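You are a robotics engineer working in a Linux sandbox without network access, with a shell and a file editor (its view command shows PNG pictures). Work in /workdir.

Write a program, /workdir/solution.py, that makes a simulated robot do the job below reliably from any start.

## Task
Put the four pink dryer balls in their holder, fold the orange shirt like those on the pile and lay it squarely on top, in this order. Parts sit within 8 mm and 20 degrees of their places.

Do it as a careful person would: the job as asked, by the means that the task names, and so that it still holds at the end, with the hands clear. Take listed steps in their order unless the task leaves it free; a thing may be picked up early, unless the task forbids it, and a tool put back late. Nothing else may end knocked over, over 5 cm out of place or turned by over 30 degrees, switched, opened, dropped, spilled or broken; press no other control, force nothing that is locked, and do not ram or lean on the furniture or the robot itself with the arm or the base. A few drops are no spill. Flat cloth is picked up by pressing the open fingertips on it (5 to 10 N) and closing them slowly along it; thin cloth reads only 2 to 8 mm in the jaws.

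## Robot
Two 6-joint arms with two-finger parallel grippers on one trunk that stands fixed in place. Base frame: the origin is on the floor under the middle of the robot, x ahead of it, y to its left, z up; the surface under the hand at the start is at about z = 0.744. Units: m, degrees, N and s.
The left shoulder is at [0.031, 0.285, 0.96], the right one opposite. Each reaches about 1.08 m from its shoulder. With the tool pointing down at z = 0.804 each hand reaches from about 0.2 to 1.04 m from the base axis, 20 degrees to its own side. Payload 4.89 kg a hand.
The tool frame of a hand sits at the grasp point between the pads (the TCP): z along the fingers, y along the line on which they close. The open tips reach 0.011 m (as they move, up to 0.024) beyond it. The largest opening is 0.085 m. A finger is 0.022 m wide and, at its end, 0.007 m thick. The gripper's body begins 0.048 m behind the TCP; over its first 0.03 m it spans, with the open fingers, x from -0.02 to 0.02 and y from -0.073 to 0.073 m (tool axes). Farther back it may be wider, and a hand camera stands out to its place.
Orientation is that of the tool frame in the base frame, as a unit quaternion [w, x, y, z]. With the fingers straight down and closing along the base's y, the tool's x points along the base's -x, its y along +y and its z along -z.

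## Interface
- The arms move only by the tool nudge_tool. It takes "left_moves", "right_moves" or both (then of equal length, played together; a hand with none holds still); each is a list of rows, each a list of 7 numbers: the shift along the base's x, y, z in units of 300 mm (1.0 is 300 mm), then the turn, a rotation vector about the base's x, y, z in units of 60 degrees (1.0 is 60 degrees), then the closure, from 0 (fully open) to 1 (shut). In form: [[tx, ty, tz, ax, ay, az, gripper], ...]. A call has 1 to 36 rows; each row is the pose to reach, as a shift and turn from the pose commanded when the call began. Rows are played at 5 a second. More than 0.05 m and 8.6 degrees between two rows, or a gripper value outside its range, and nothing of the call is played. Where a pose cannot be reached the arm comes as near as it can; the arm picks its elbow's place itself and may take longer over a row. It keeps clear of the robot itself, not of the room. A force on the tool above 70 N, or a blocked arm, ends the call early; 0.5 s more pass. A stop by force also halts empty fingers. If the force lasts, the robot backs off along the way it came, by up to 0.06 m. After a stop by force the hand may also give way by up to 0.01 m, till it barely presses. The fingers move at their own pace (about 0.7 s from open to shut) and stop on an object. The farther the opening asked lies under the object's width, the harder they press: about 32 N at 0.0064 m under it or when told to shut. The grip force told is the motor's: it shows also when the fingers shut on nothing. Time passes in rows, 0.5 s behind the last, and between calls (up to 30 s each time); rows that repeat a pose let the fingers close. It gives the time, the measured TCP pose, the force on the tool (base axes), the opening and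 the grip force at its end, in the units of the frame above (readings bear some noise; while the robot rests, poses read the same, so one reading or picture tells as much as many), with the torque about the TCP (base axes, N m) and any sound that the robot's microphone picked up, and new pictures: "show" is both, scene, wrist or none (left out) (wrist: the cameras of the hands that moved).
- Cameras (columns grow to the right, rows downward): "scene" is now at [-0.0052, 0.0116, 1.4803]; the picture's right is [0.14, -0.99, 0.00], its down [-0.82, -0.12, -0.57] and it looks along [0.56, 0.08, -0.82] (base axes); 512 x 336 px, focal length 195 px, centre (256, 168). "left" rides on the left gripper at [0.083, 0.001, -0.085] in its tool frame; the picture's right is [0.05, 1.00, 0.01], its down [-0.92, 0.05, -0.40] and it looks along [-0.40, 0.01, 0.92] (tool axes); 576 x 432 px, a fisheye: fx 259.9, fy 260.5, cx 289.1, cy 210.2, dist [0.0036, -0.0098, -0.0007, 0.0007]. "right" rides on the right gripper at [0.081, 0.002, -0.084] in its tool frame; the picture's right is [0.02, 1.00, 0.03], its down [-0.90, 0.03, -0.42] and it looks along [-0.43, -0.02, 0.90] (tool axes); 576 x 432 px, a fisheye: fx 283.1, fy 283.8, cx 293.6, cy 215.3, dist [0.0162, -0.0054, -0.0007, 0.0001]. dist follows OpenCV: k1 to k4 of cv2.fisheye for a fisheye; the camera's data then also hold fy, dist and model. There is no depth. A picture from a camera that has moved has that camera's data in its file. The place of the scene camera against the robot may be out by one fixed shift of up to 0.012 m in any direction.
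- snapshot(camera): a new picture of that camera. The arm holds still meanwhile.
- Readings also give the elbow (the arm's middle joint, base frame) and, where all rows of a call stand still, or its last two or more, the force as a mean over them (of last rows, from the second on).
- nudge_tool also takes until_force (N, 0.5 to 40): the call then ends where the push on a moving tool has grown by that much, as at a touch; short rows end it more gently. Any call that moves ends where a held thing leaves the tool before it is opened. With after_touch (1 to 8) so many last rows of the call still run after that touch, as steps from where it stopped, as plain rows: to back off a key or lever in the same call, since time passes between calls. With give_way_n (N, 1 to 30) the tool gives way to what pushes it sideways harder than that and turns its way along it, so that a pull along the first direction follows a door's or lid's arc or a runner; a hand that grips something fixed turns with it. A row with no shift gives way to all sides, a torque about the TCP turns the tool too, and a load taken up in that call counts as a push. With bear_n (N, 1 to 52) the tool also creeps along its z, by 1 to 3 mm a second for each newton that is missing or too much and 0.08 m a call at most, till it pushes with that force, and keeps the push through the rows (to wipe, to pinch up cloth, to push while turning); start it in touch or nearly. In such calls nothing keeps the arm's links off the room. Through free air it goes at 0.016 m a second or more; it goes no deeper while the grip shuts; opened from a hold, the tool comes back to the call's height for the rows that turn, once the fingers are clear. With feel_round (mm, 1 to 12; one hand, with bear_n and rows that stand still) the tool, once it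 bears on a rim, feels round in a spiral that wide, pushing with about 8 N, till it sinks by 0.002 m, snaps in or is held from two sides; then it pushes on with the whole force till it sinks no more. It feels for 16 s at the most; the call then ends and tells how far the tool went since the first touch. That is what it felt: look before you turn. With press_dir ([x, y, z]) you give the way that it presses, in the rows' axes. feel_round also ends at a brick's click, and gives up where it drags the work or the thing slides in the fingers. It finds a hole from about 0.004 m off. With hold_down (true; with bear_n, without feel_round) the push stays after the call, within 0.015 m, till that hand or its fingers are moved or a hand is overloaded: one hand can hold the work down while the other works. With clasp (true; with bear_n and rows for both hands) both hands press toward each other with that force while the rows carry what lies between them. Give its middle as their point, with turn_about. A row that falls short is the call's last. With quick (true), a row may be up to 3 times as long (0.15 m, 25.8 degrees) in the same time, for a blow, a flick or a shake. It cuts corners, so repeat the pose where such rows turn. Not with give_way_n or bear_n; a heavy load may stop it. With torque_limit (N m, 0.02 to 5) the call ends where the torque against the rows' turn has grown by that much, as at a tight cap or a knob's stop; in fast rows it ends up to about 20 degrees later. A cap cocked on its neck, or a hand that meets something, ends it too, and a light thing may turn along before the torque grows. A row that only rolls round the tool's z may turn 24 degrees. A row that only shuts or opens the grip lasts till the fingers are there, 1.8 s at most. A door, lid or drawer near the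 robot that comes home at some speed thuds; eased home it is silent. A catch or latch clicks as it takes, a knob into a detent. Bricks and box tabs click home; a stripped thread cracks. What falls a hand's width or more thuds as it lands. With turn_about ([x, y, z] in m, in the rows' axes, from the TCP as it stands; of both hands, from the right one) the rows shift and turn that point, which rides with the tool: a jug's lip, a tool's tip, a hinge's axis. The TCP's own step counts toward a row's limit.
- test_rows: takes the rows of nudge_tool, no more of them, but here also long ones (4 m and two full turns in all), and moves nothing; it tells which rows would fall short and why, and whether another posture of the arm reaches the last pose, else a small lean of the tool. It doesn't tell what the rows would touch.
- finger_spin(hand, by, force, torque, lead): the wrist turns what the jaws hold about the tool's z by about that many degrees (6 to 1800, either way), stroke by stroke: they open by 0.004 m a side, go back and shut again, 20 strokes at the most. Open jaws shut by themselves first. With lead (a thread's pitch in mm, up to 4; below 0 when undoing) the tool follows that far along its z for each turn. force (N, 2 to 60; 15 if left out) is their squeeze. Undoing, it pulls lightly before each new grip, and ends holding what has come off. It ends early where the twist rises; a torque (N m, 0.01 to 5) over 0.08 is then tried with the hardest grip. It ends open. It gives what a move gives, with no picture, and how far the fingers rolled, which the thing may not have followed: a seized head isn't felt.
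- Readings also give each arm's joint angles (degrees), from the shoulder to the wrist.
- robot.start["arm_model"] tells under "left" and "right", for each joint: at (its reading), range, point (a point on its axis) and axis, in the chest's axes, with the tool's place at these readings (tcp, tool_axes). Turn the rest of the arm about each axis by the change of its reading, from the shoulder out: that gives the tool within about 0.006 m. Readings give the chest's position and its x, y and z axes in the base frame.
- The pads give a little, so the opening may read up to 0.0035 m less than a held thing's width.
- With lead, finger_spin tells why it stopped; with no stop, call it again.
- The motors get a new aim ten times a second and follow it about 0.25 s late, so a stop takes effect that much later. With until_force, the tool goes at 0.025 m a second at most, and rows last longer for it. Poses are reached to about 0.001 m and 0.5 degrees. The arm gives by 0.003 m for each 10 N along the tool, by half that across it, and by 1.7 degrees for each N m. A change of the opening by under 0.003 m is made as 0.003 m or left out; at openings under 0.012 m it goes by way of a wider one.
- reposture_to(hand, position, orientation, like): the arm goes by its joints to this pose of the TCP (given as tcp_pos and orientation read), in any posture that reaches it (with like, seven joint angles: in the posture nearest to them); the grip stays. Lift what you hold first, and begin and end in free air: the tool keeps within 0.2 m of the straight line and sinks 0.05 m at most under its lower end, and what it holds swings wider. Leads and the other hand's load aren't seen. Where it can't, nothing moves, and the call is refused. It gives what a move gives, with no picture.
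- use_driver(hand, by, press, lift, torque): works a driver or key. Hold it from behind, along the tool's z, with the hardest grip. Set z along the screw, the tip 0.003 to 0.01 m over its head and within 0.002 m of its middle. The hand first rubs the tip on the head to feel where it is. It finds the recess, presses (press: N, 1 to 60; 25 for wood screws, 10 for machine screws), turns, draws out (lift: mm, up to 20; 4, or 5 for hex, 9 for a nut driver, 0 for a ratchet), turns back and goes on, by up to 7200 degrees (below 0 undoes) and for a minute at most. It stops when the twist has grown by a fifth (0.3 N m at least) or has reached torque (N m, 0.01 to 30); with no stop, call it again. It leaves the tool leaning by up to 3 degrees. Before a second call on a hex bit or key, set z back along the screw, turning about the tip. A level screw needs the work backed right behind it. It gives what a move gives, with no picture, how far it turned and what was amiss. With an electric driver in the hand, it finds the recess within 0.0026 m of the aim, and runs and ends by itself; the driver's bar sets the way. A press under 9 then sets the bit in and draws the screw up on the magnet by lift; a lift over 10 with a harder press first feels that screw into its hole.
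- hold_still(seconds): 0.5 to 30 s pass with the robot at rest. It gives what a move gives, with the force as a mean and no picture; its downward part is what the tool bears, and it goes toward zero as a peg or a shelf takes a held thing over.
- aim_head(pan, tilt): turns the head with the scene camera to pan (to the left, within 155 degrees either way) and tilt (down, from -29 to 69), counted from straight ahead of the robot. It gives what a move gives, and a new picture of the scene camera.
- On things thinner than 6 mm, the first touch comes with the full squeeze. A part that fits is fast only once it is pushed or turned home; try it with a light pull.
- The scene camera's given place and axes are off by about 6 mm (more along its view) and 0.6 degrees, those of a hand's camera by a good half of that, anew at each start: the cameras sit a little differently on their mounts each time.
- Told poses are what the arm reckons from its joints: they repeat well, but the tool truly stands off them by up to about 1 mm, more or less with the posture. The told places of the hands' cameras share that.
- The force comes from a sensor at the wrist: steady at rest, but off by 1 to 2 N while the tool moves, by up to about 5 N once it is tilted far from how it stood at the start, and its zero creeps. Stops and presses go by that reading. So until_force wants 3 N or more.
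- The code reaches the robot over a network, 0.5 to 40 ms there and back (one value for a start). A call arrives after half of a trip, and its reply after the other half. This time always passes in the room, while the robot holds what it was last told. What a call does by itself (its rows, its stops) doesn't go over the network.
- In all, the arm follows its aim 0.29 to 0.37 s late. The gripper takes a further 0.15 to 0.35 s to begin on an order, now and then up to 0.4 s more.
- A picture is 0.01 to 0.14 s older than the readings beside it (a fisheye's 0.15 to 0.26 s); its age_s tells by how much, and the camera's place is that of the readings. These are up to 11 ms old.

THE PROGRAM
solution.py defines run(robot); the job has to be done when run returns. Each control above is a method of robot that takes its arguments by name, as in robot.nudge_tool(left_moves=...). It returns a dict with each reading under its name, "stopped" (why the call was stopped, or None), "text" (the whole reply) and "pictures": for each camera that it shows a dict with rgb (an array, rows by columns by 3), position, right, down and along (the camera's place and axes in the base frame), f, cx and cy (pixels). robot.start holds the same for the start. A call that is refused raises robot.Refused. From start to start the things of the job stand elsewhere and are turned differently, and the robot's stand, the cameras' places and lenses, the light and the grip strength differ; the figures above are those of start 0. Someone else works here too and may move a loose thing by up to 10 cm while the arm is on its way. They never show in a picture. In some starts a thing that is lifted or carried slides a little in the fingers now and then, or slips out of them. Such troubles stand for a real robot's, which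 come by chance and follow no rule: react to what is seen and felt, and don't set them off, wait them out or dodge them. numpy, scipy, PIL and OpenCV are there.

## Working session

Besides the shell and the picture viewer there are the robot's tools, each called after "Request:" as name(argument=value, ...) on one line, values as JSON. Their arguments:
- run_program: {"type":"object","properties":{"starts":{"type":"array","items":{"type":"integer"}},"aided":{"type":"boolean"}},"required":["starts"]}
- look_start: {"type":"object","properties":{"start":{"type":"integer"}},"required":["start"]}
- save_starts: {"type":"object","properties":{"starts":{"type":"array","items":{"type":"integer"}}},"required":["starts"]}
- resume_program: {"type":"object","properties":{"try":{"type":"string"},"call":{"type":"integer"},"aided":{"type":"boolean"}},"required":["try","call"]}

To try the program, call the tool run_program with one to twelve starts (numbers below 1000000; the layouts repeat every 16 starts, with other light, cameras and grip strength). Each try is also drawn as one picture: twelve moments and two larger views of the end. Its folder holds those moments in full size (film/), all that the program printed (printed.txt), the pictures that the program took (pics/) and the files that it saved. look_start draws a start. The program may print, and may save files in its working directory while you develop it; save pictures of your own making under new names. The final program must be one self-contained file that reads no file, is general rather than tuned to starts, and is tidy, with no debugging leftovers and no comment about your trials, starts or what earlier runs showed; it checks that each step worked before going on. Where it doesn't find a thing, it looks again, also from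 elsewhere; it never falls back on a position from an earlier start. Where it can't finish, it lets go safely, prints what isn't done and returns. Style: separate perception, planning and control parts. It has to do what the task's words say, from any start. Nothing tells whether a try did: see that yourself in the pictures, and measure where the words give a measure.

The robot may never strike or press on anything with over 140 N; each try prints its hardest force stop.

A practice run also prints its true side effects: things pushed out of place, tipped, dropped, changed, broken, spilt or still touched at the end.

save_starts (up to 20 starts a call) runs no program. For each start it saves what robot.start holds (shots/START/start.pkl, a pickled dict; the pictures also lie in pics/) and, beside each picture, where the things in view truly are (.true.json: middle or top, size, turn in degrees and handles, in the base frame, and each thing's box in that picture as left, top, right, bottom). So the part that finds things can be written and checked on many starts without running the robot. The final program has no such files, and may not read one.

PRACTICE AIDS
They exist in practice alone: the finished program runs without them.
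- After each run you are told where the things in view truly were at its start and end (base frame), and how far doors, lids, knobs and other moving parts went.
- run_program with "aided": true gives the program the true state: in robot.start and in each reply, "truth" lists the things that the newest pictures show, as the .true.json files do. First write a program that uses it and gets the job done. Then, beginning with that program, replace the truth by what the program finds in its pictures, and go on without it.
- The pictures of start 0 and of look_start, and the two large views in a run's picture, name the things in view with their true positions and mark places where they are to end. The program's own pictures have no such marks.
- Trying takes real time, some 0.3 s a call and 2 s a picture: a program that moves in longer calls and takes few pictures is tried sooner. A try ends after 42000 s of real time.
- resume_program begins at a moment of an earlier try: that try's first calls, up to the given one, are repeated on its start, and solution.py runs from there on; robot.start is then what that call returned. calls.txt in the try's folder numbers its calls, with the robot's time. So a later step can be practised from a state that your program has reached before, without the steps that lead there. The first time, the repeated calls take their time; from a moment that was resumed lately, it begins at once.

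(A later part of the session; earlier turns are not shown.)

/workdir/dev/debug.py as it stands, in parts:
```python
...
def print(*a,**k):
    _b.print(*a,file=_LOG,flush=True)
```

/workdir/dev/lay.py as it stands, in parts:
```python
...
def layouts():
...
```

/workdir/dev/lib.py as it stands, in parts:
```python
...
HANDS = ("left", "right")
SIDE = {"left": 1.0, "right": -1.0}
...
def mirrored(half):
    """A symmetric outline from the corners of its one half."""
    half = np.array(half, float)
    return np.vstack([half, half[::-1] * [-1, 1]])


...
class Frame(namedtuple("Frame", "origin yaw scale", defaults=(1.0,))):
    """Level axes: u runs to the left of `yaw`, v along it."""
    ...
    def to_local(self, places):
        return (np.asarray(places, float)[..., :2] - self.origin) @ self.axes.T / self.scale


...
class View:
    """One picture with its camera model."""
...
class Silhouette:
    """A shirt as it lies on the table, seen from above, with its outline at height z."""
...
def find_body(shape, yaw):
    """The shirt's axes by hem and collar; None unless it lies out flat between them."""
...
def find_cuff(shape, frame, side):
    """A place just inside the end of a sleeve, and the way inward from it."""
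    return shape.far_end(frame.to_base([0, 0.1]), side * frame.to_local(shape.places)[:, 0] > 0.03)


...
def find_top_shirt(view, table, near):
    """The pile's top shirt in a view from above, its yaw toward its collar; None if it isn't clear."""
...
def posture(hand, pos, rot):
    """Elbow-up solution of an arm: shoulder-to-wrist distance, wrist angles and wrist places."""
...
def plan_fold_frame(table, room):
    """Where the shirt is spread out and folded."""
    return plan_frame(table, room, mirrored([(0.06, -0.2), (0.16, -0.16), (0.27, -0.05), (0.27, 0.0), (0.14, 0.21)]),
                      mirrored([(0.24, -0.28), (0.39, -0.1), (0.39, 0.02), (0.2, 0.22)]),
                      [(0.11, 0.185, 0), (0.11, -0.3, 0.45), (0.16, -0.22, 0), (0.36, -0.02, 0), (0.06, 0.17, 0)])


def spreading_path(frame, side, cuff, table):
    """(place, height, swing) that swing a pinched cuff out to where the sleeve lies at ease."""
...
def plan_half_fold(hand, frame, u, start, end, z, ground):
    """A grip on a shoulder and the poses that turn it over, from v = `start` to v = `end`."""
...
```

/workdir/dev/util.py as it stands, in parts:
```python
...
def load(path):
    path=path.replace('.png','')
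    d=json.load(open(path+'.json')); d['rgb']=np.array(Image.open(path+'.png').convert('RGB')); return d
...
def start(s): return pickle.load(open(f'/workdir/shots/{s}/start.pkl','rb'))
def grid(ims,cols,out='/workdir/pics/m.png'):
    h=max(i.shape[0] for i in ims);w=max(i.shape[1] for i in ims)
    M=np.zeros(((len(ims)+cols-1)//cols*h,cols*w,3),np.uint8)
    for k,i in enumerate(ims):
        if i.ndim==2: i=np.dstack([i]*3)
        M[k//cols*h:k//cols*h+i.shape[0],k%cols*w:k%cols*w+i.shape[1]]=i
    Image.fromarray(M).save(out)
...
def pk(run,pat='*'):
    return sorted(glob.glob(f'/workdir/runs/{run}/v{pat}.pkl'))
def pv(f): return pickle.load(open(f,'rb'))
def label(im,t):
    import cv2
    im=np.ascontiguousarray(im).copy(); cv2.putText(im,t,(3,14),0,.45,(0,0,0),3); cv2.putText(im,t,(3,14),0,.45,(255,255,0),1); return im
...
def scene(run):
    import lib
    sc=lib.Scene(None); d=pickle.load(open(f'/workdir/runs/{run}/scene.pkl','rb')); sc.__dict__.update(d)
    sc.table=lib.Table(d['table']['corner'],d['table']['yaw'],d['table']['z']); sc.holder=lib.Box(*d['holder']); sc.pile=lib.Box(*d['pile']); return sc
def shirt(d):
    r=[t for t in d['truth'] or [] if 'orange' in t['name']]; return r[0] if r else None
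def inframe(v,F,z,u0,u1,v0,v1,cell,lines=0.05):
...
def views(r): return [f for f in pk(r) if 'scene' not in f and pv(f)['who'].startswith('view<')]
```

View /workdir/pics/m.png

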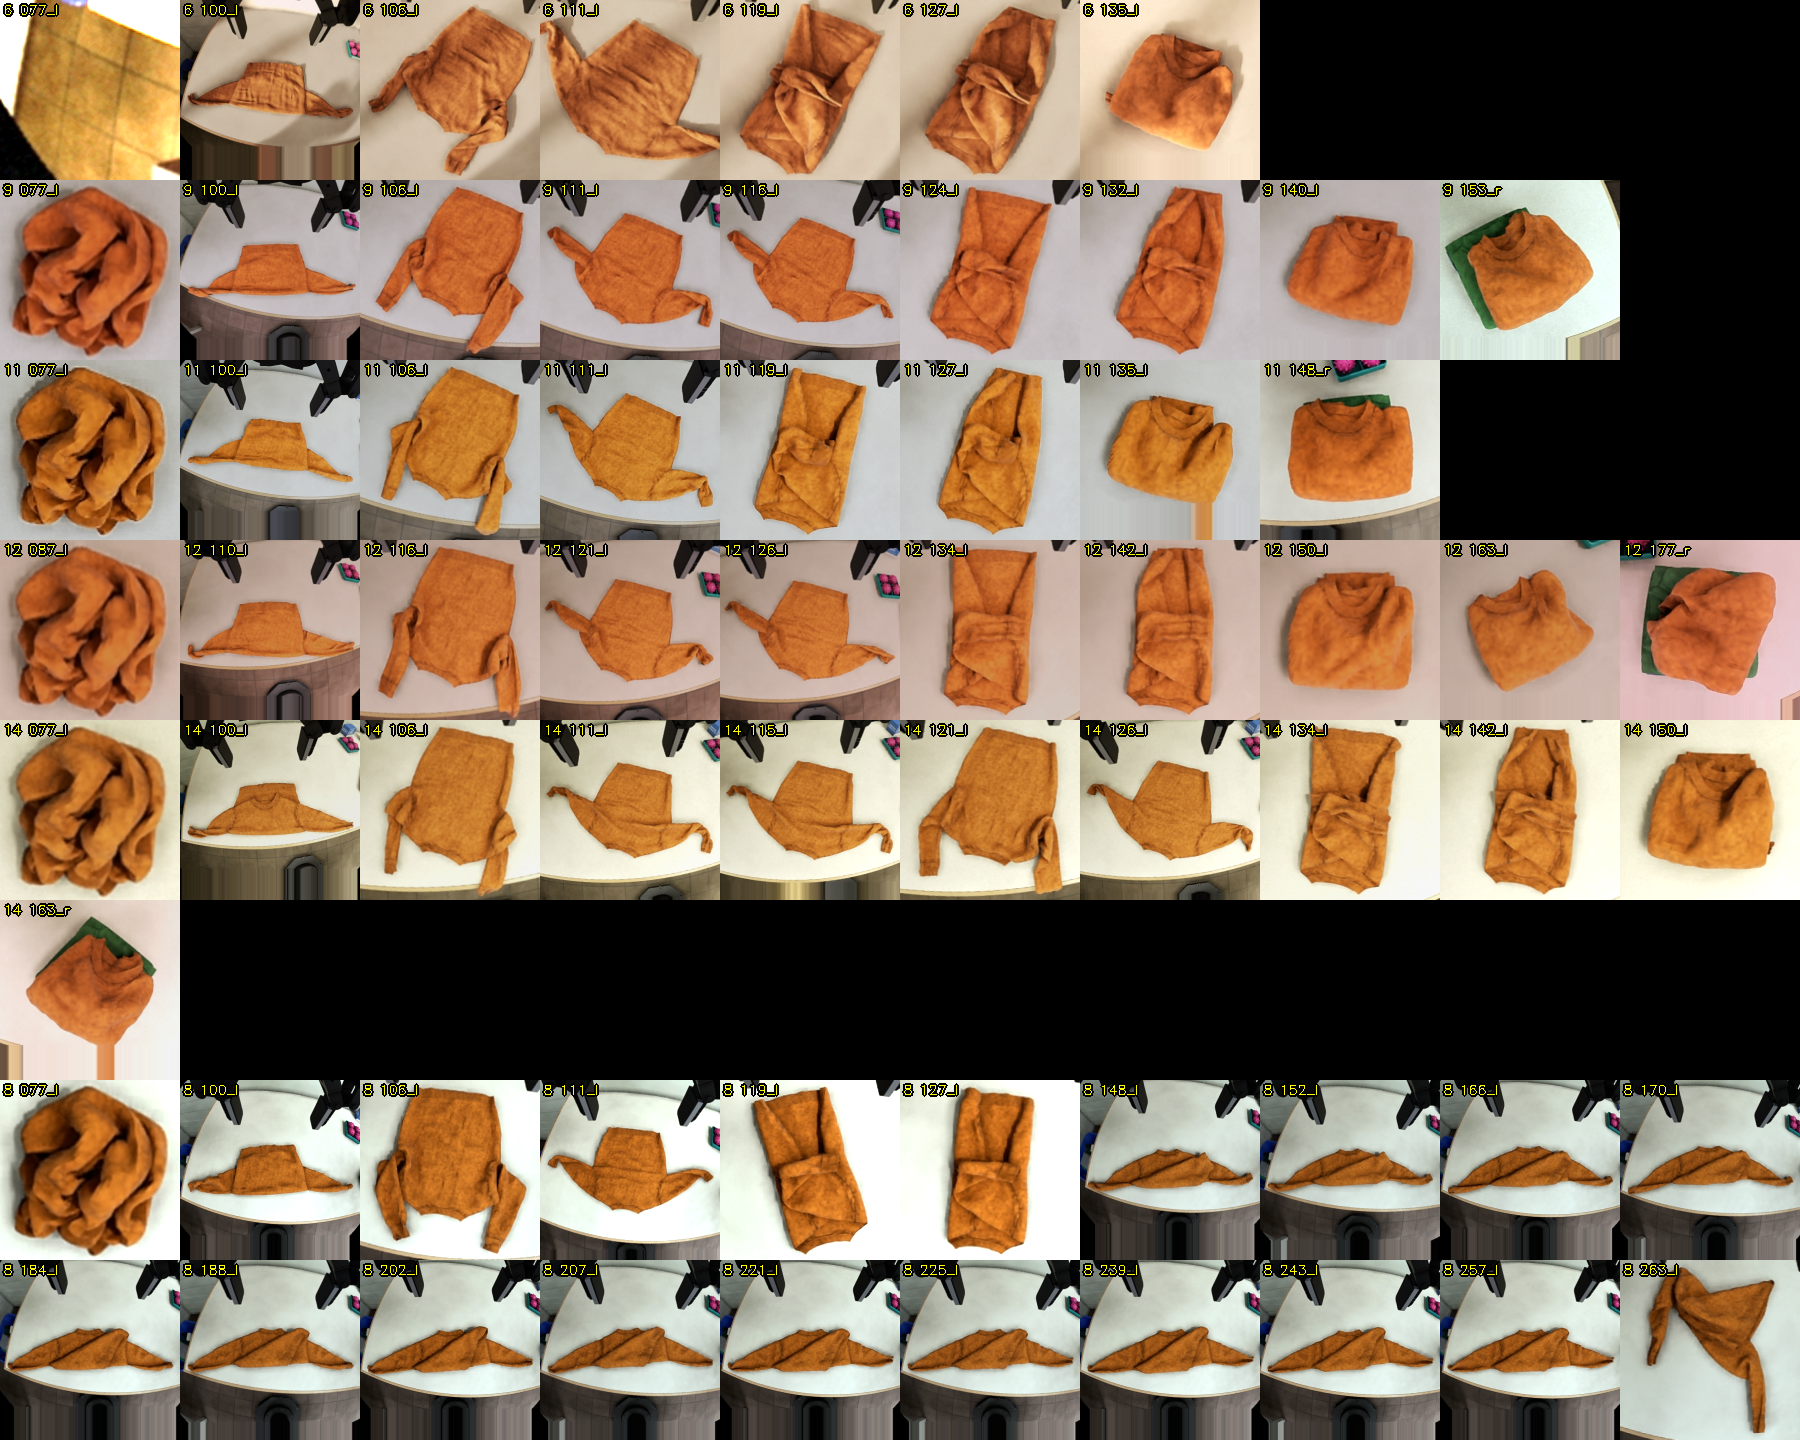

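```bash
cd /workdir/dev && cat > t8.py <<'E'
import cv2,sys; from util import *; from lib import *
ims=[]
for s in sys.argv[2:]:
    r=f'{sys.argv[1]}_start{s}'; sc=scene(r); fs=[f for f in views(r) if 'silhouette' in pv(f)['who']]; sp=[i for i,f in enumerate(fs) if '_spread' in pv(f)['who']]
    G=None
    for f in (fs[sp[0]-1],fs[sp[0]]):
        v=View(pv(f)['pic']); S=Silhouette(v,sc.table,v.pos[:2],sc.z+.004); G=G or find_body(S,-15); G1=G._replace(scale=1)
        im,px=inframe(v,G,sc.z+.004,-.43,.43,-.33,.22,.002,0.1)
        dot=lambda p,c:cv2.circle(im,tuple(px(G1.to_local(p)).tolist()),3,c,-1)
        for sd in(1,-1):
            c=find_cuff(S,G,sd)[0]; dot(c,(0,0,0))
            if f==fs[sp[0]]: dot(spreading_path(G,sd,cf[sd],sc.table)[-1][0],(0,255,0))
        cf={sd:find_cuff(S,G,sd)[0] for sd in(1,-1)}
        ims.append(label(im,s))
grid(ims,4)
E
python3 t8.py 011 0 1 2 4 5 9 12 14
```

```text
(no output)
```

View /workdir/pics/m.png

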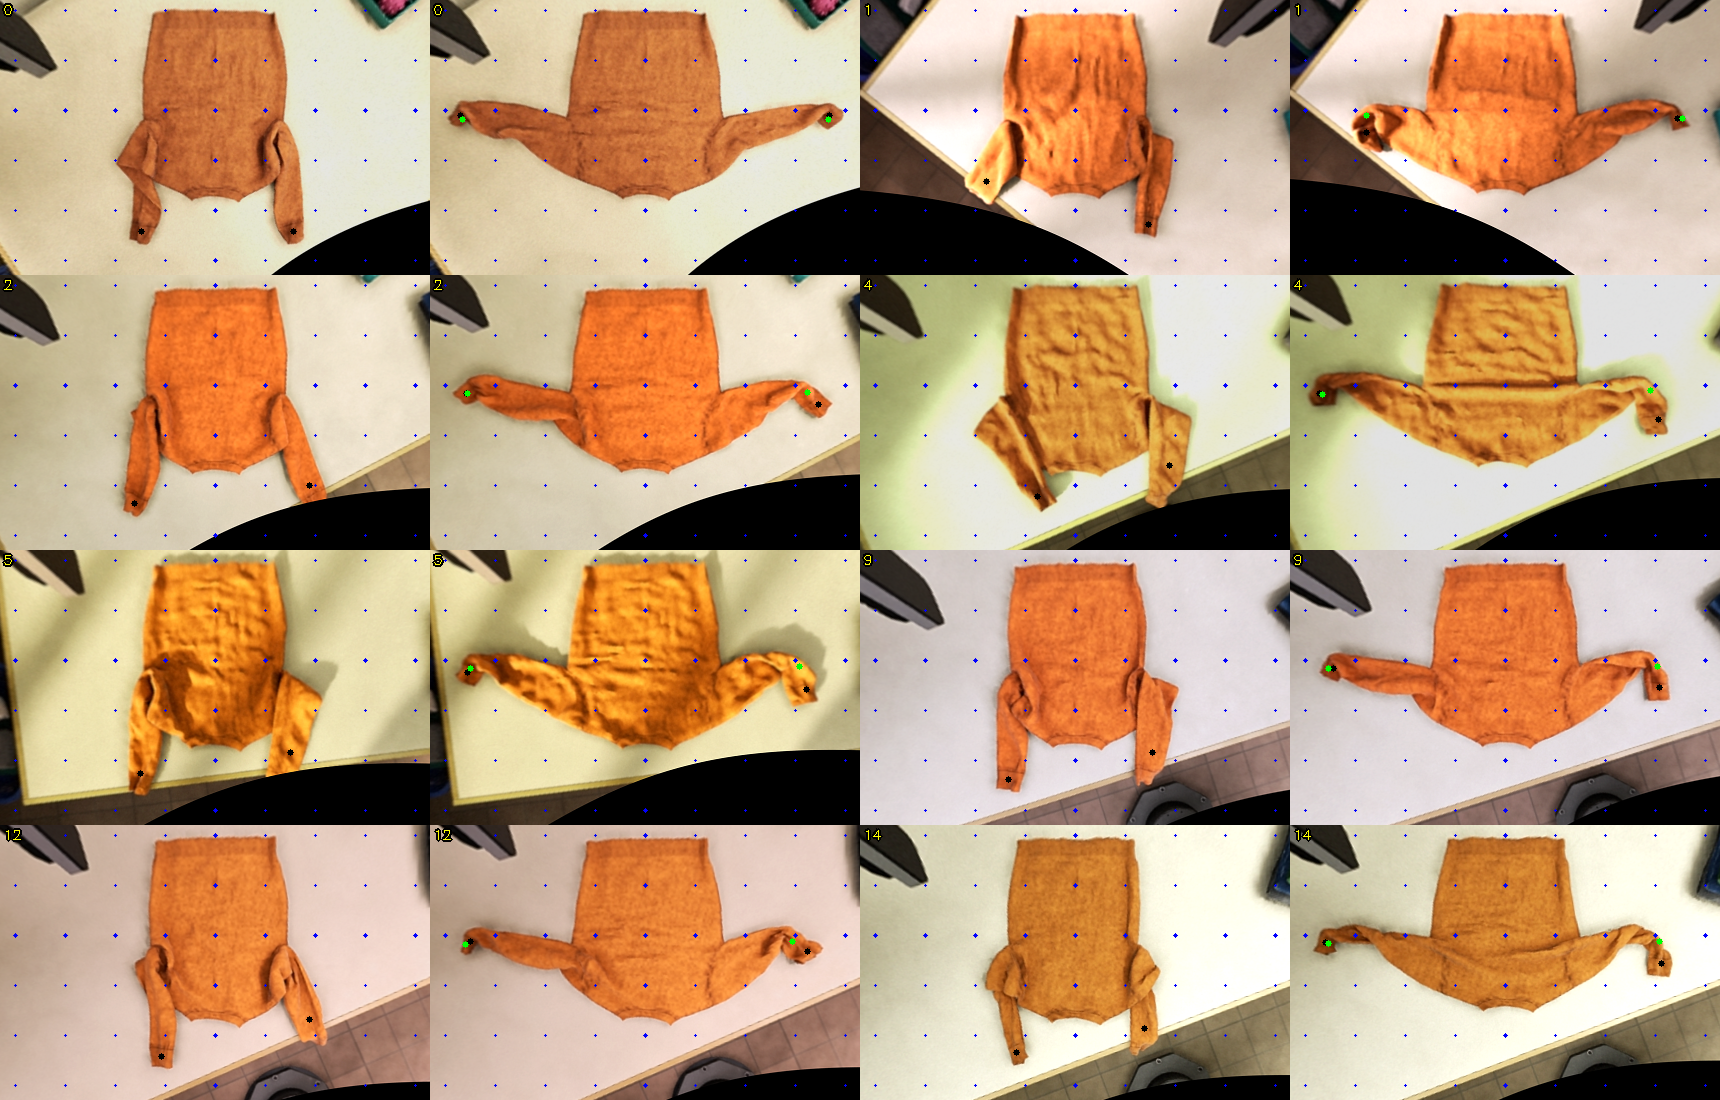

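```bash
cd /workdir/dev && cat > t9.py <<'E'
import cv2,sys; from util import *; from lib import *
ims=[]
for s in sys.argv[2:]:
    r=f'{sys.argv[1]}_start{s}'; sc=scene(r); fs=[f for f in views(r) if 'silhouette' in pv(f)['who'] or 'packet' in pv(f)['who']]; sp=[i for i,f in enumerate(fs) if '_spread' in pv(f)['who']][-1]
    pi=[i for i,f in enumerate(fs) if 'packet' in pv(f)['who']][0]
    v=View(pv(fs[sp])['pic']); G=find_body(Silhouette(v,sc.table,v.pos[:2],sc.z+.004),-15)
    for f,z in ((fs[sp+1],.012),(fs[pi-1],.012),(fs[pi],.022)):
        d=pv(f); im,px=inframe(View(d['pic']),G,sc.z+z,-.125,.125,-.2,.22,.00135,0.04); t=shirt(d)
        ims.append(label(im,s+f" top {t['top_z']-sc.z:.3f}"))
grid(ims,9)
E
python3 t9.py 011 0 2 3 4 5 6 9 11 12
```

```text
(no output)
```

View /workdir/pics/m.png

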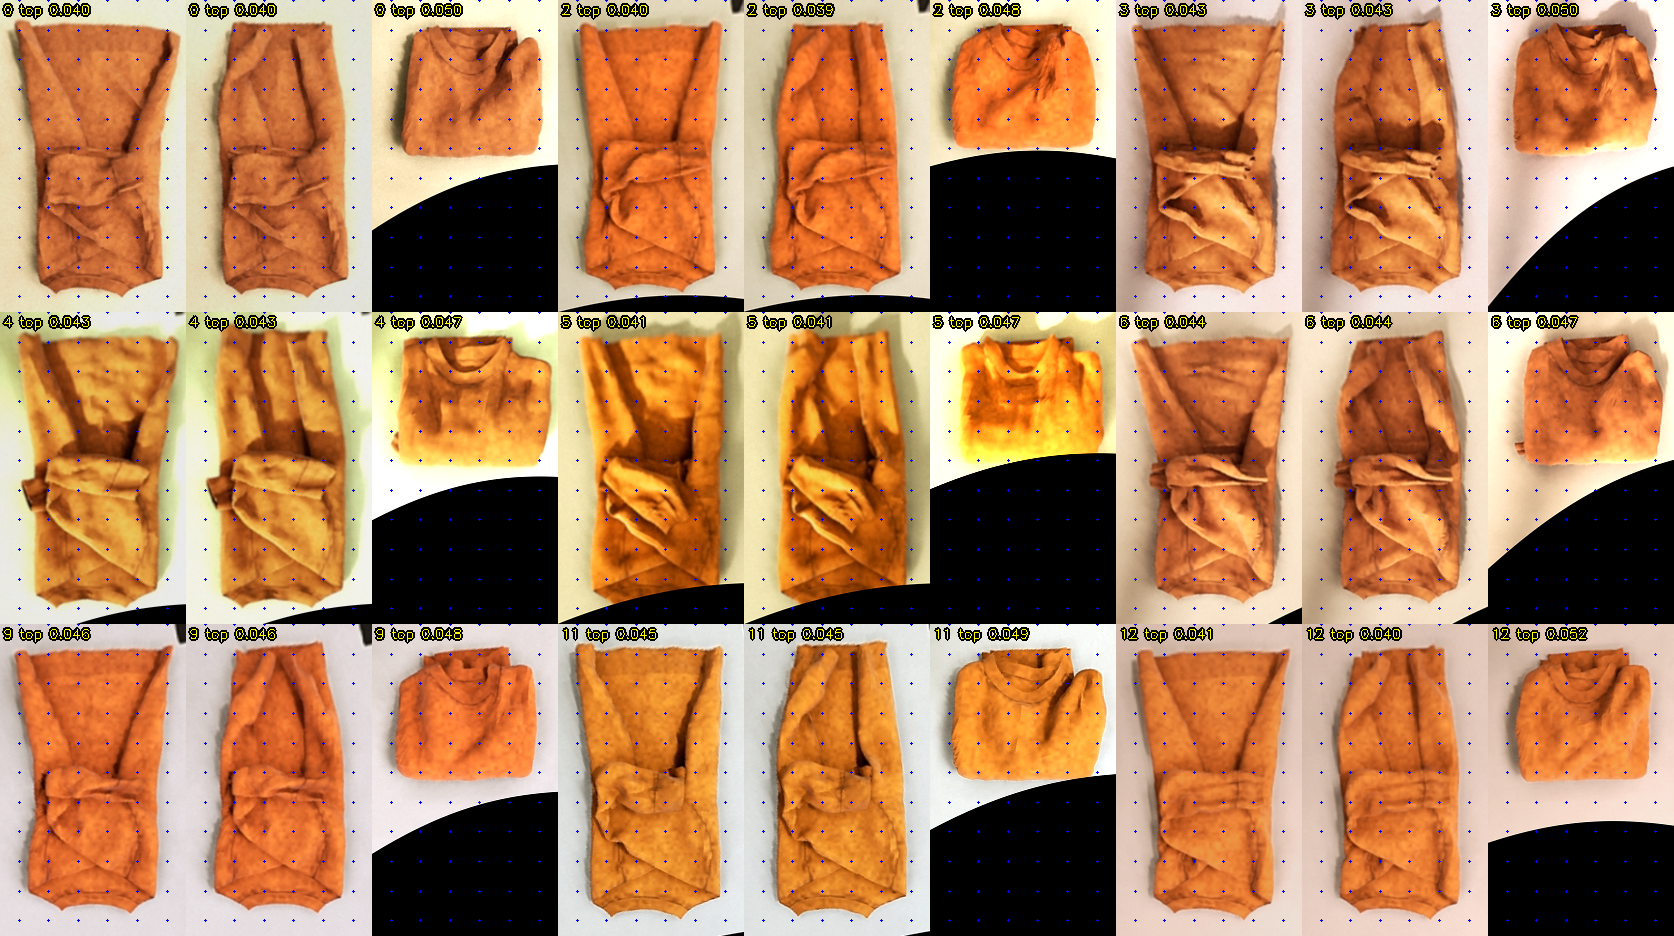

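```bash
cd /workdir/dev && python3 - <<'E'
from lay import *
L=layouts()
for s in (0,2,4,12):
    sc=L[s]; G=plan_fold_frame(sc.table,sc.room); A=np.eye(3); A[:2,:2]=G.axes
    for h in HANDS:
        P=plan_half_fold(h,G,SIDE[h]*.065,-.137,.157,sc.z,sc.ground)
        print(s,h,P.grip.camera_side,'rolls',[round(posture(h,*p[:2]).roll) for p in P.path],'z',[(A@p.rot[:,2]).round(1).tolist() for p in P.path[-2:]],'x',(A@P.path[-1].rot[:,0]).round(2))
E
for s in 0 9 3; do grep -h 'scoop\|_fold_in_half\|_carry' ../runs/011_start$s/log.txt | grep '^\[' | sed 's/ real=[0-9]*//; s/ dt=[0-9.]* t=[0-9.]*//; s/<[a-z_<]*//; s/0\././g' | awk 'NR==4||NR==5||(NR>9&&NR<16)||NR>19'; done; grep -A1 -B3 'not in the fingers' ../runs/011_start8/log.txt | cut -c1-200
```

```text
0 left -1 rolls [31, -4, -46, -89, -126, -142] z [[-0.7, 0.0, -0.7], [-0.7, 0.0, -0.7]] x [-0.  1.  0.]
0 right -1 rolls [-101, -69, -33, 2, 34, 48] z [[0.7, 0.0, -0.7], [0.7, 0.0, -0.7]] x [ 0. -1. -0.]
2 left -1 rolls [22, -13, -53, -96, -133, -149] z [[-0.7, 0.0, -0.7], [-0.7, 0.0, -0.7]] x [-0.  1.  0.]
2 right -1 rolls [-111, -79, -43, -7, 25, 39] z [[0.7, 0.0, -0.7], [0.7, 0.0, -0.7]] x [ 0. -1. -0.]
4 left -1 rolls [25, -12, -55, -102, -141, -158] z [[-0.7, 0.1, -0.7], [-0.7, 0.1, -0.7]] x [0.17 0.98 0.  ]
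4 right -1 rolls [-110, -77, -40, -5, 28, 41] z [[0.7, 0.0, -0.7], [0.7, 0.1, -0.7]] x [ 0.   -1.   -0.09]
12 left -1 rolls [17, -17, -58, -101, -137, -153] z [[-0.7, 0.0, -0.7], [-0.7, 0.0, -0.7]] x [-0.  1.  0.]
12 right -1 rolls [-122, -89, -52, -15, 18, 32] z [[0.7, 0.0, -0.7], [0.7, 0.0, -0.7]] x [ 0. -1. -0.]
[131] scoop rows=1 l:[.558,.244,.772] F[.8,.6,-.3] g3.2 r:[.49,.124,.772] F[1.6,.1,-1.1] g3.2 
[132] _fold_in_half rows=30 l:[.821,.112,.786] F[1.0,.1,-.5] g3.2 r:[.737,-.035,.786] F[1.7,.5,-2.1] g3.2 
[141] scoop rows=2 l:[.798,.093,.775] F[1.6,1.8,1.8] g24.1 r:[.735,-.011,.775] F[1.8,.0,-1.2] g24.4 
[142] scoop rows=1 l:[.798,.093,.775] F[.8,1.4,.5] g6.0 r:[.735,-.011,.775] F[1.9,.9,-3.0] g4.0 
[143] _carry rows=22 cpu=.4 l:[.665,.183,1.007] F[1.8,1.4,-1.5] g4.8 r:[.592,.064,1.006] F[2.6,.0,-4.5] g3.6 
[144] _carry rows=36 l:[.471,-.288,1.007] F[1.9,.9,-1.5] g4.8 r:[.391,-.4,1.007] F[2.0,1.0,-4.1] g3.6 
[145] _carry rows=10 l:[.46,-.316,1.006] F[1.1,.7,-1.0] g4.8 r:[.377,-.422,1.008] F[2.5,1.1,-4.0] g3.6 
[146] _carry rows=7 l:[.457,-.321,1.007] F[1.3,.5,-1.3] g4.8 r:[.377,-.422,1.008] F[2.5,1.0,-3.6] g3.6 
[136] scoop rows=1 l:[.696,.203,.771] F[.1,1.1,2.3] g3.2 r:[.629,.077,.771] F[.3,.3,-.9] g5.6 
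[137] _fold_in_half rows=32 l:[.945,.082,.786] F[2.0,2.0,2.2] g2.9 r:[.873,-.072,.783] F[1.0,1.4,-1.4] g3.2 
[146] scoop rows=2 l:[.935,.061,.774] F[2.1,2.9,4.4] g24.0 r:[.879,-.051,.773] F[.7,.2,1.1] g24.0 
[147] scoop rows=1 l:[.935,.06,.773] F[2.1,2.0,2.2] g4.3 r:[.879,-.051,.772] F[1.2,1.0,-1.0] g5.3 
[148] _carry rows=22 l:[.792,.138,1.004] F[3.4,4.0,-.1] g4.0 r:[.733,.017,1.006] F[1.6,1.9,-.4] g4.8 
[149] _carry rows=35 l:[.49,-.385,1.0] F[3.9,4.3,-1.2] g4.0 r:[.517,-.521,1.006] F[1.7,2.0,-1.8] g4.8 
[150] _carry rows=21 l:[.644,-.357,.844] F[3.2,2.6,-.5] g2.9 r:[.676,-.496,.843] F[.8,1.2,-1.3] g4.8 
[151] _carry rows=12 l:[.612,-.317,.929] F[3.3,3.1,-.7] g4.8 r:[.684,-.548,.928] F[1.2,1.7,-2.0] g4.0 
[131] scoop rows=1 l:[.581,.396,.76] F[-1.5,2.7,.3] g3.6 r:[.508,.272,.759] F[-.5,-.5,1.2] g4.0 
[132] _fold_in_half rows=30 l:[.839,.262,.773] F[-3.1,2.8,1.9] g3.2 r:[.753,.114,.774] F[-1.4,-.9,-.1] g3.2 
[141] scoop rows=2 l:[.814,.246,.763] F[-2.3,4.7,1.5] g24.4 r:[.766,.14,.762] F[-1.3,-1.7,1.1] g23.2 
[142] scoop rows=1 l:[.815,.246,.762] F[-1.9,3.5,2.3] g4.4 r:[.765,.139,.762] F[-.6,-1.0,1.1] g5.2 
[143] _carry rows=17 l:[.679,.317,.917] F[-1.3,4.3,1.3] g4.4 r:[.621,.193,.916] F[-.6,.8,-1.1] g4.8 
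[144] _carry rows=20 l:[.537,.196,.916] F[-4.2,4.6,1.4] g4.4 r:[.416,.133,.915] F[.7,1.6,-1.1] g4.8 
[145] _carry rows=21 l:[.608,.06,.762] F[-4.1,2.5,1.4] g4.4 r:[.488,-.003,.761] F[-.1,.3,.4] g4.4 
[146] _carry rows=12 l:[.652,.084,.847] F[-4.2,1.9,.5] g4.4 r:[.443,-.026,.846] F[-.1,-.1,-.7] g4.4 
[153] scoop rows=1 r:[.538,.045,.761] F[-1.6,-1.7,.2] g4.8 
[154] _carry rows=19 r:[.489,.166,.972] F[-.5,-.4,-.7] g4.0 
[155] _carry rows=23 r:[.511,-.145,.972] F[-.5,.0,-.7] g4.0 
[156] _carry rows=21 r:[.583,-.267,.83] F[-3.2,.0,.0] g3.6 
[157] _carry rows=14 r:[.615,-.324,.917] F[-2.8,-.6,-.7] g4.4 
[121] _fold_hem_corner<run<fold_and_stack rows=6 dt=1.8 t=227.4 real=1785 l:[0.857,0.022,0.77] F[0.1,0.0,0.5] g3.4 
[122] release<_fold_hem_corner<run rows=4 dt=2.1 t=229.5 real=1817 l:[0.856,0.022,0.83] F[0.6,0.0,-0.7] g24.7 
[123] pinch<_fold_hem_corner<run rows=19q dt=5.3 t=234.8 real=1862 l:[0.42,0.58,1.035] F[0.2,0.2,-0.2] g85.1 r:[0.85,-0.099,0.764] F[-1.5,0.3,6.4] g0.0 
Beginning again with the shirt: the shirt is not in the fingers.
[124] put_down<fold_and_stack<fold_and_stack rows=3 dt=1.3 t=236.1 real=1884 l:[0.42,0.58,1.035] F[0.2,0.1,-0.2] g85.1 
--
[200] release<_lay_by_cuffs<run rows=4 dt=1.5 t=408.8 real=3840 l:[0.49,0.429,0.832] F[0.1,-0.4,-0.7] g39.9 r:[0.502,-0.336,0.832] F[-0.1,0.0,-0.8] g39.5 
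[201] view<silhouette<_lay_by_cuffs rows=10q dt=2.6 t=411.4 real=3842 l:[0.59,0.049,1.051] F[0.3,0.1,-0.2] g85.1 r:[0.42,-0.581,1.036] F[0.1,0.4,-0.5] g85.1 
[203] pinch<_lay_by_hem<run rows=16q dt=5.2 t=416.6 real=3869 l:[0.602,0.158,0.762] F[0.7,-1.0,3.0] g3.0 r:[0.656,-0.102,0.762] F[-0.4,1.1,3.7] g0.0 
Beginning again with the shirt: the shirt is not in the fingers.
[204] put_down<fold_and_stack<fold_and_stack rows=11 dt=3.5 t=420.1 real=3900 r:[0.655,-0.102,0.936] F[-0.4,0.0,-1.4] g30.0 
```

```bash
cd /workdir/dev && ls ../runs/011_start2/film | tr '\n' ' '; cat > ends.py <<'E'
"ends.py batch starts... : the last view over the pile, in the pile's axes, with the true pile drawn in"
import cv2,sys; from util import *; from lib import *
ims=[]
for s in sys.argv[2:]:
    r=f'{sys.argv[1]}_start{s}'; sc=scene(r); fs=[f for f in views(r) if 'packet' in pv(f)['who'] or 'pile' in pv(f)['who']]
    d=pv(fs[-1]); F=Frame(sc.pile.centre,sc.pile.yaw); t=shirt(d)
    im,px=inframe(View(d['pic']),F,sc.z+.088,-.135,.135,-.135,.135,.001,0)
    cv2.polylines(im,[px(mirrored([(.5,-.5),(.5,.5)])*sc.pile.size[::-1])],True,(0,0,255),1)
    ims.append(label(im,s+(f" top {t['top_z']-sc.z-.071:.3f}" if t else '')))
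grid(ims,6)
E
python3 ends.py 011 2 5 11 9 1 3 4 12 14
```

```text
00_0s.png 01_12s.png 02_37s.png 03_56s.png 04_74s.png 05_98s.png 06_113s.png 07_140s.png 08_177s.png 09_224s.png 10_284s.png 11_320s.png 
```

View /workdir/pics/m.png

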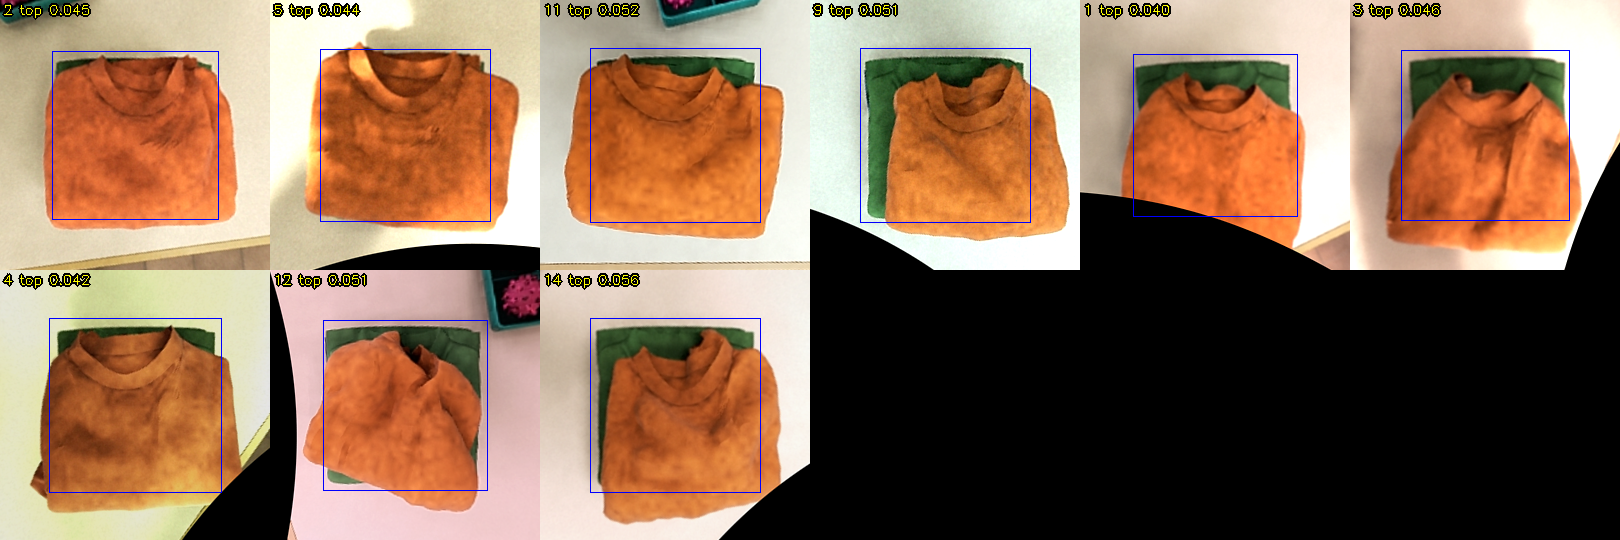

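```bash
cd /workdir/dev && python3 - <<'E'
from util import *; import cv2
ims=[]
for r,cs in (('010_start8',(9,10,13,18,19,21,22,24)),):
    for c in cs:
        f=pk(r,f'{c:03d}*')
        if f: ims.append(label(cv2.resize(pv(f[0])['pic']['rgb'][::-1,::-1],None,fx=.66,fy=.66,interpolation=cv2.INTER_AREA),f[0].split('/')[-1][1:-4]))
grid(ims,4)
E
grep PACKET ../runs/010_start8/log.txt ../runs/009_start8/log.txt | cut -c1-170; python3 - <<'E'
import pickle,numpy as np
d=pickle.load(open('/workdir/shots/0/start.pkl','rb'))
for j in d['arm_model']['right']['joints'] if 'joints' in d['arm_model']['right'] else [d['arm_model']['right']]: print(j)
E
```

```text
../runs/010_start8/log.txt:PACKET Box(centre=array([0.79649325, 0.0214635 ]), size=array([0.17844526, 0.18985192]), yaw=np.float64(-7.344233085414461)) 0.0159815453087305
../runs/010_start8/log.txt:PACKET Box(centre=array([ 0.55060203, -0.14026142]), size=array([0.18014022, 0.18485766]), yaw=np.float64(-24.29867399704612)) 0.00716867212152
../runs/010_start8/log.txt:PACKET Box(centre=array([ 0.4808887 , -0.57010305]), size=array([0.16795605, 0.18047089]), yaw=np.float64(26.814877157767224)) 0.01176918966187
../runs/009_start8/log.txt:PACKET Box(centre=array([0.79588467, 0.02173949]), size=array([0.17823967, 0.18964592]), yaw=np.float64(-7.223341328116316)) 0.0164213157340033
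../runs/009_start8/log.txt:PACKET Box(centre=array([ 0.50528435, -0.55087289]), size=array([0.16840481, 0.19201963]), yaw=np.float64(21.29398087019344)) 0.009433434210480
{'at': [-2.49, 12.88, 0.0, 93.09, 106.01, 90.02, -2.51], 'range': [[-170.0, 170.0], [-95.0, 112.0], [0.0, 0.0], [2.0, 164.0], [-66.0, 273.0], [-170.0, 170.0], [-175.0, 175.0]], 'point': [[0.06, -0.42, 0.0], [0.066, -0.2821, 0.0], [0.066, -0.2821, 0.0], [0.155, -0.4171, 0.4143], [0.5315, -0.4335, 0.3064], [0.537, -0.3066, 0.3064], [0.637, -0.311, 0.2065]], 'axis': [[0.0, 0.0, 1.0], [0.0434, 0.9991, 0.0], [0.0, 0.0, 0.0], [0.0434, 0.9991, 0.0], [-0.0434, -0.9991, 0.0], [-0.9991, 0.0434, -0.0007], [0.0007, -0.0004, -1.0]], 'slides': [False, False, False, False, False, False, False], 'tcp': [0.6371, -0.311, 0.0645], 'tool_axes': [[-1.0, -0.0004, -0.0007], [-0.0004, 1.0, -0.0004], [0.0007, -0.0004, -1.0]]}
```

View /workdir/pics/m.png

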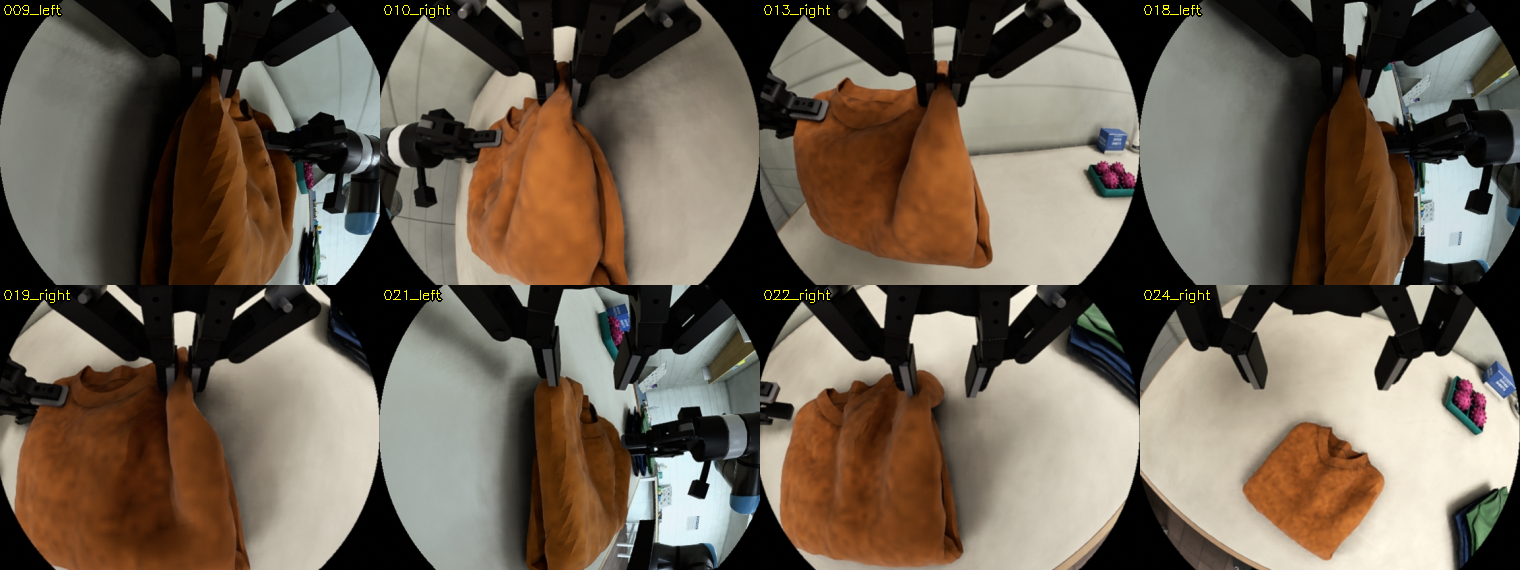

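```bash
cd /workdir/dev && python3 - <<'E'
import cv2,sys; from util import *; from lib import *
ims=[]
for s in (1,2,4,5,9,11,12,14):
    r=f'011_start{s}'; sc=scene(r); fs=[f for f in views(r) if 'silhouette' in pv(f)['who']]
    v=View(pv(fs[1])['pic']); S=Silhouette(v,sc.table,v.pos[:2],sc.z+.004); G=find_body(S,-15)._replace(scale=1)
    im,px=inframe(v,G,sc.z+.004,-.3,.3,-.35,-.08,.0015,0); T=sc.table
    cv2.polylines(im,[px(G.to_local([T.corner+.72*T.inward,T.corner,T.corner+1.38*T.rightward]))],False,(0,0,255),1)
    cv2.polylines(im,[px(G.to_local(S.outline))],True,(0,255,0),1)
    for sd in(1,-1): cv2.circle(im,tuple(px(G.to_local(find_cuff(S,G,sd)[0])).tolist()),3,(0,0,0),-1)
    ims.append(label(im,str(s)))
grid(ims,4)
E
head -c 1500 ../runs/011_start6/calls.txt | tail -3 | cut -c1-250; grep '^\[14[2-9]\]' ../runs/011_start6/log.txt | cut -c1-190; grep 'grip\|stopover' ../runs/011_start{0,6}/log.txt
```

```text
73 85.7 s snapshot
74 87.7 s nudge_tool
75 87.8 s 
[142] scoop<_carry<run rows=1 dt=5.7 t=281.8 real=2675 l:[0.817,0.141,0.769] F[1.0,4.4,4.4] g8.0 r:[0.759,0.039,0.768] F[0.3,1.4,0.9] g3.6 
[143] _carry<run<fold_and_stack rows=21 dt=4.8 t=286.6 real=2804 l:[0.686,0.224,0.997] F[1.0,4.1,4.8] g7.6 r:[0.621,0.107,0.996] F[0.6,1.0,0.5] g3.6 
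[144] _carry<run<fold_and_stack rows=36 dt=7.0 t=293.6 real=2979 l:[0.288,-0.277,0.996] F[0.0,2.3,4.3] g6.8 r:[0.324,-0.409,0.996] F[-0.2,1.0,0.5] g3.2 
[145] _carry<run<fold_and_stack rows=6 dt=0.9 t=294.5 real=2998 l:[0.288,-0.277,0.996] F[0.0,1.8,4.5] g6.8 r:[0.32,-0.416,0.997] F[0.2,1.2,0.4] g3.2 
[146] _carry<run<fold_and_stack rows=4 dt=0.8 t=295.3 real=3017 l:[0.287,-0.279,0.996] F[-0.2,0.5,4.5] g6.8 r:[0.313,-0.428,0.997] F[-0.1,2.6,0.9] g3.2 
[147] _carry<run<fold_and_stack rows=1 dt=0.8 t=296.1 real=3037 l:[0.287,-0.28,0.996] F[-0.1,-0.3,4.5] g7.2 r:[0.312,-0.433,0.997] F[-0.1,3.8,0.5] g3.2 
[148] _carry<run<fold_and_stack rows=1 dt=0.8 t=296.9 real=3058 l:[0.285,-0.28,0.996] F[0.2,-0.1,4.3] g6.8 r:[0.312,-0.432,0.996] F[-0.4,3.2,0.4] g3.2 
[149] put_down<fold_and_stack<fold_and_stack rows=3 dt=1.7 t=298.6 real=3097 l:[0.286,-0.28,0.996] F[-0.2,2.2,5.0] g30.0 
../runs/011_start0/log.txt:   > side_grip ((0.058,0.157),-90.000,-1.000)
../runs/011_start0/log.txt:   > side_grip ((-0.074,0.157),90.000,1.000)
../runs/011_start0/log.txt:   > side_grip ((0.053,0.049),-90.000,-1.000)
../runs/011_start0/log.txt:   > side_grip ((-0.059,0.049),80.000,1.000)
../runs/011_start0/log.txt:    self._carry(grips, self.SIDE_DEPTH if len(grips) == 2 else self.COLLAR_DEPTH, packet,
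../runs/011_start6/log.txt:   > side_grip ((0.056,0.150),-90.000,-1.000)
../runs/011_start6/log.txt:   > side_grip ((-0.067,0.150),90.000,1.000)
../runs/011_start6/log.txt:   > side_grip ((0.053,0.047),-90.000,-1.000)
../runs/011_start6/log.txt:   > side_grip ((-0.053,0.047),90.000,1.000)
../runs/011_start6/log.txt:    self._carry(grips, self.SIDE_DEPTH if len(grips) == 2 else self.COLLAR_DEPTH, packet,
```

View /workdir/pics/m.png

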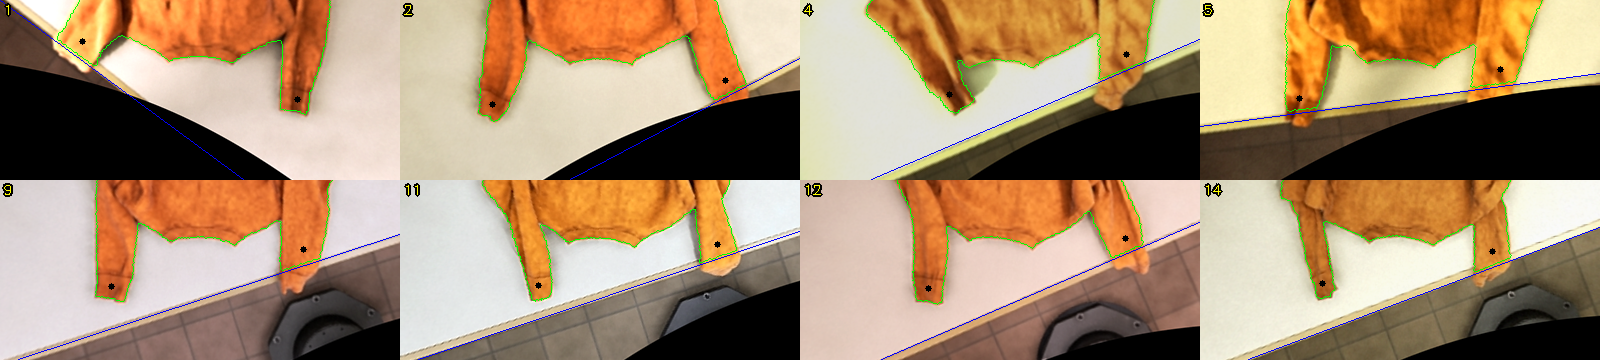

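```bash
cd /workdir/dev && python3 - <<'E'
import cv2,sys; from util import *; from lib import *
ims=[]
for s in (0,1,2,3,4,5,6,8,9,11,12,14):
    r=f'011_start{s}'; sc=scene(r); v=View(pv(views(r)[0])['pic']); B=find_top_shirt(v,sc.table,sc.pile.centre)
    im,px=inframe(v,Frame(B.centre,B.yaw),sc.z+.072,-.11,.11,-.11,.11,.0015,0); ims.append(label(im,f'{s} {B.yaw:.0f}'))
grid(ims,12)
E
```

```text
(no output)
```

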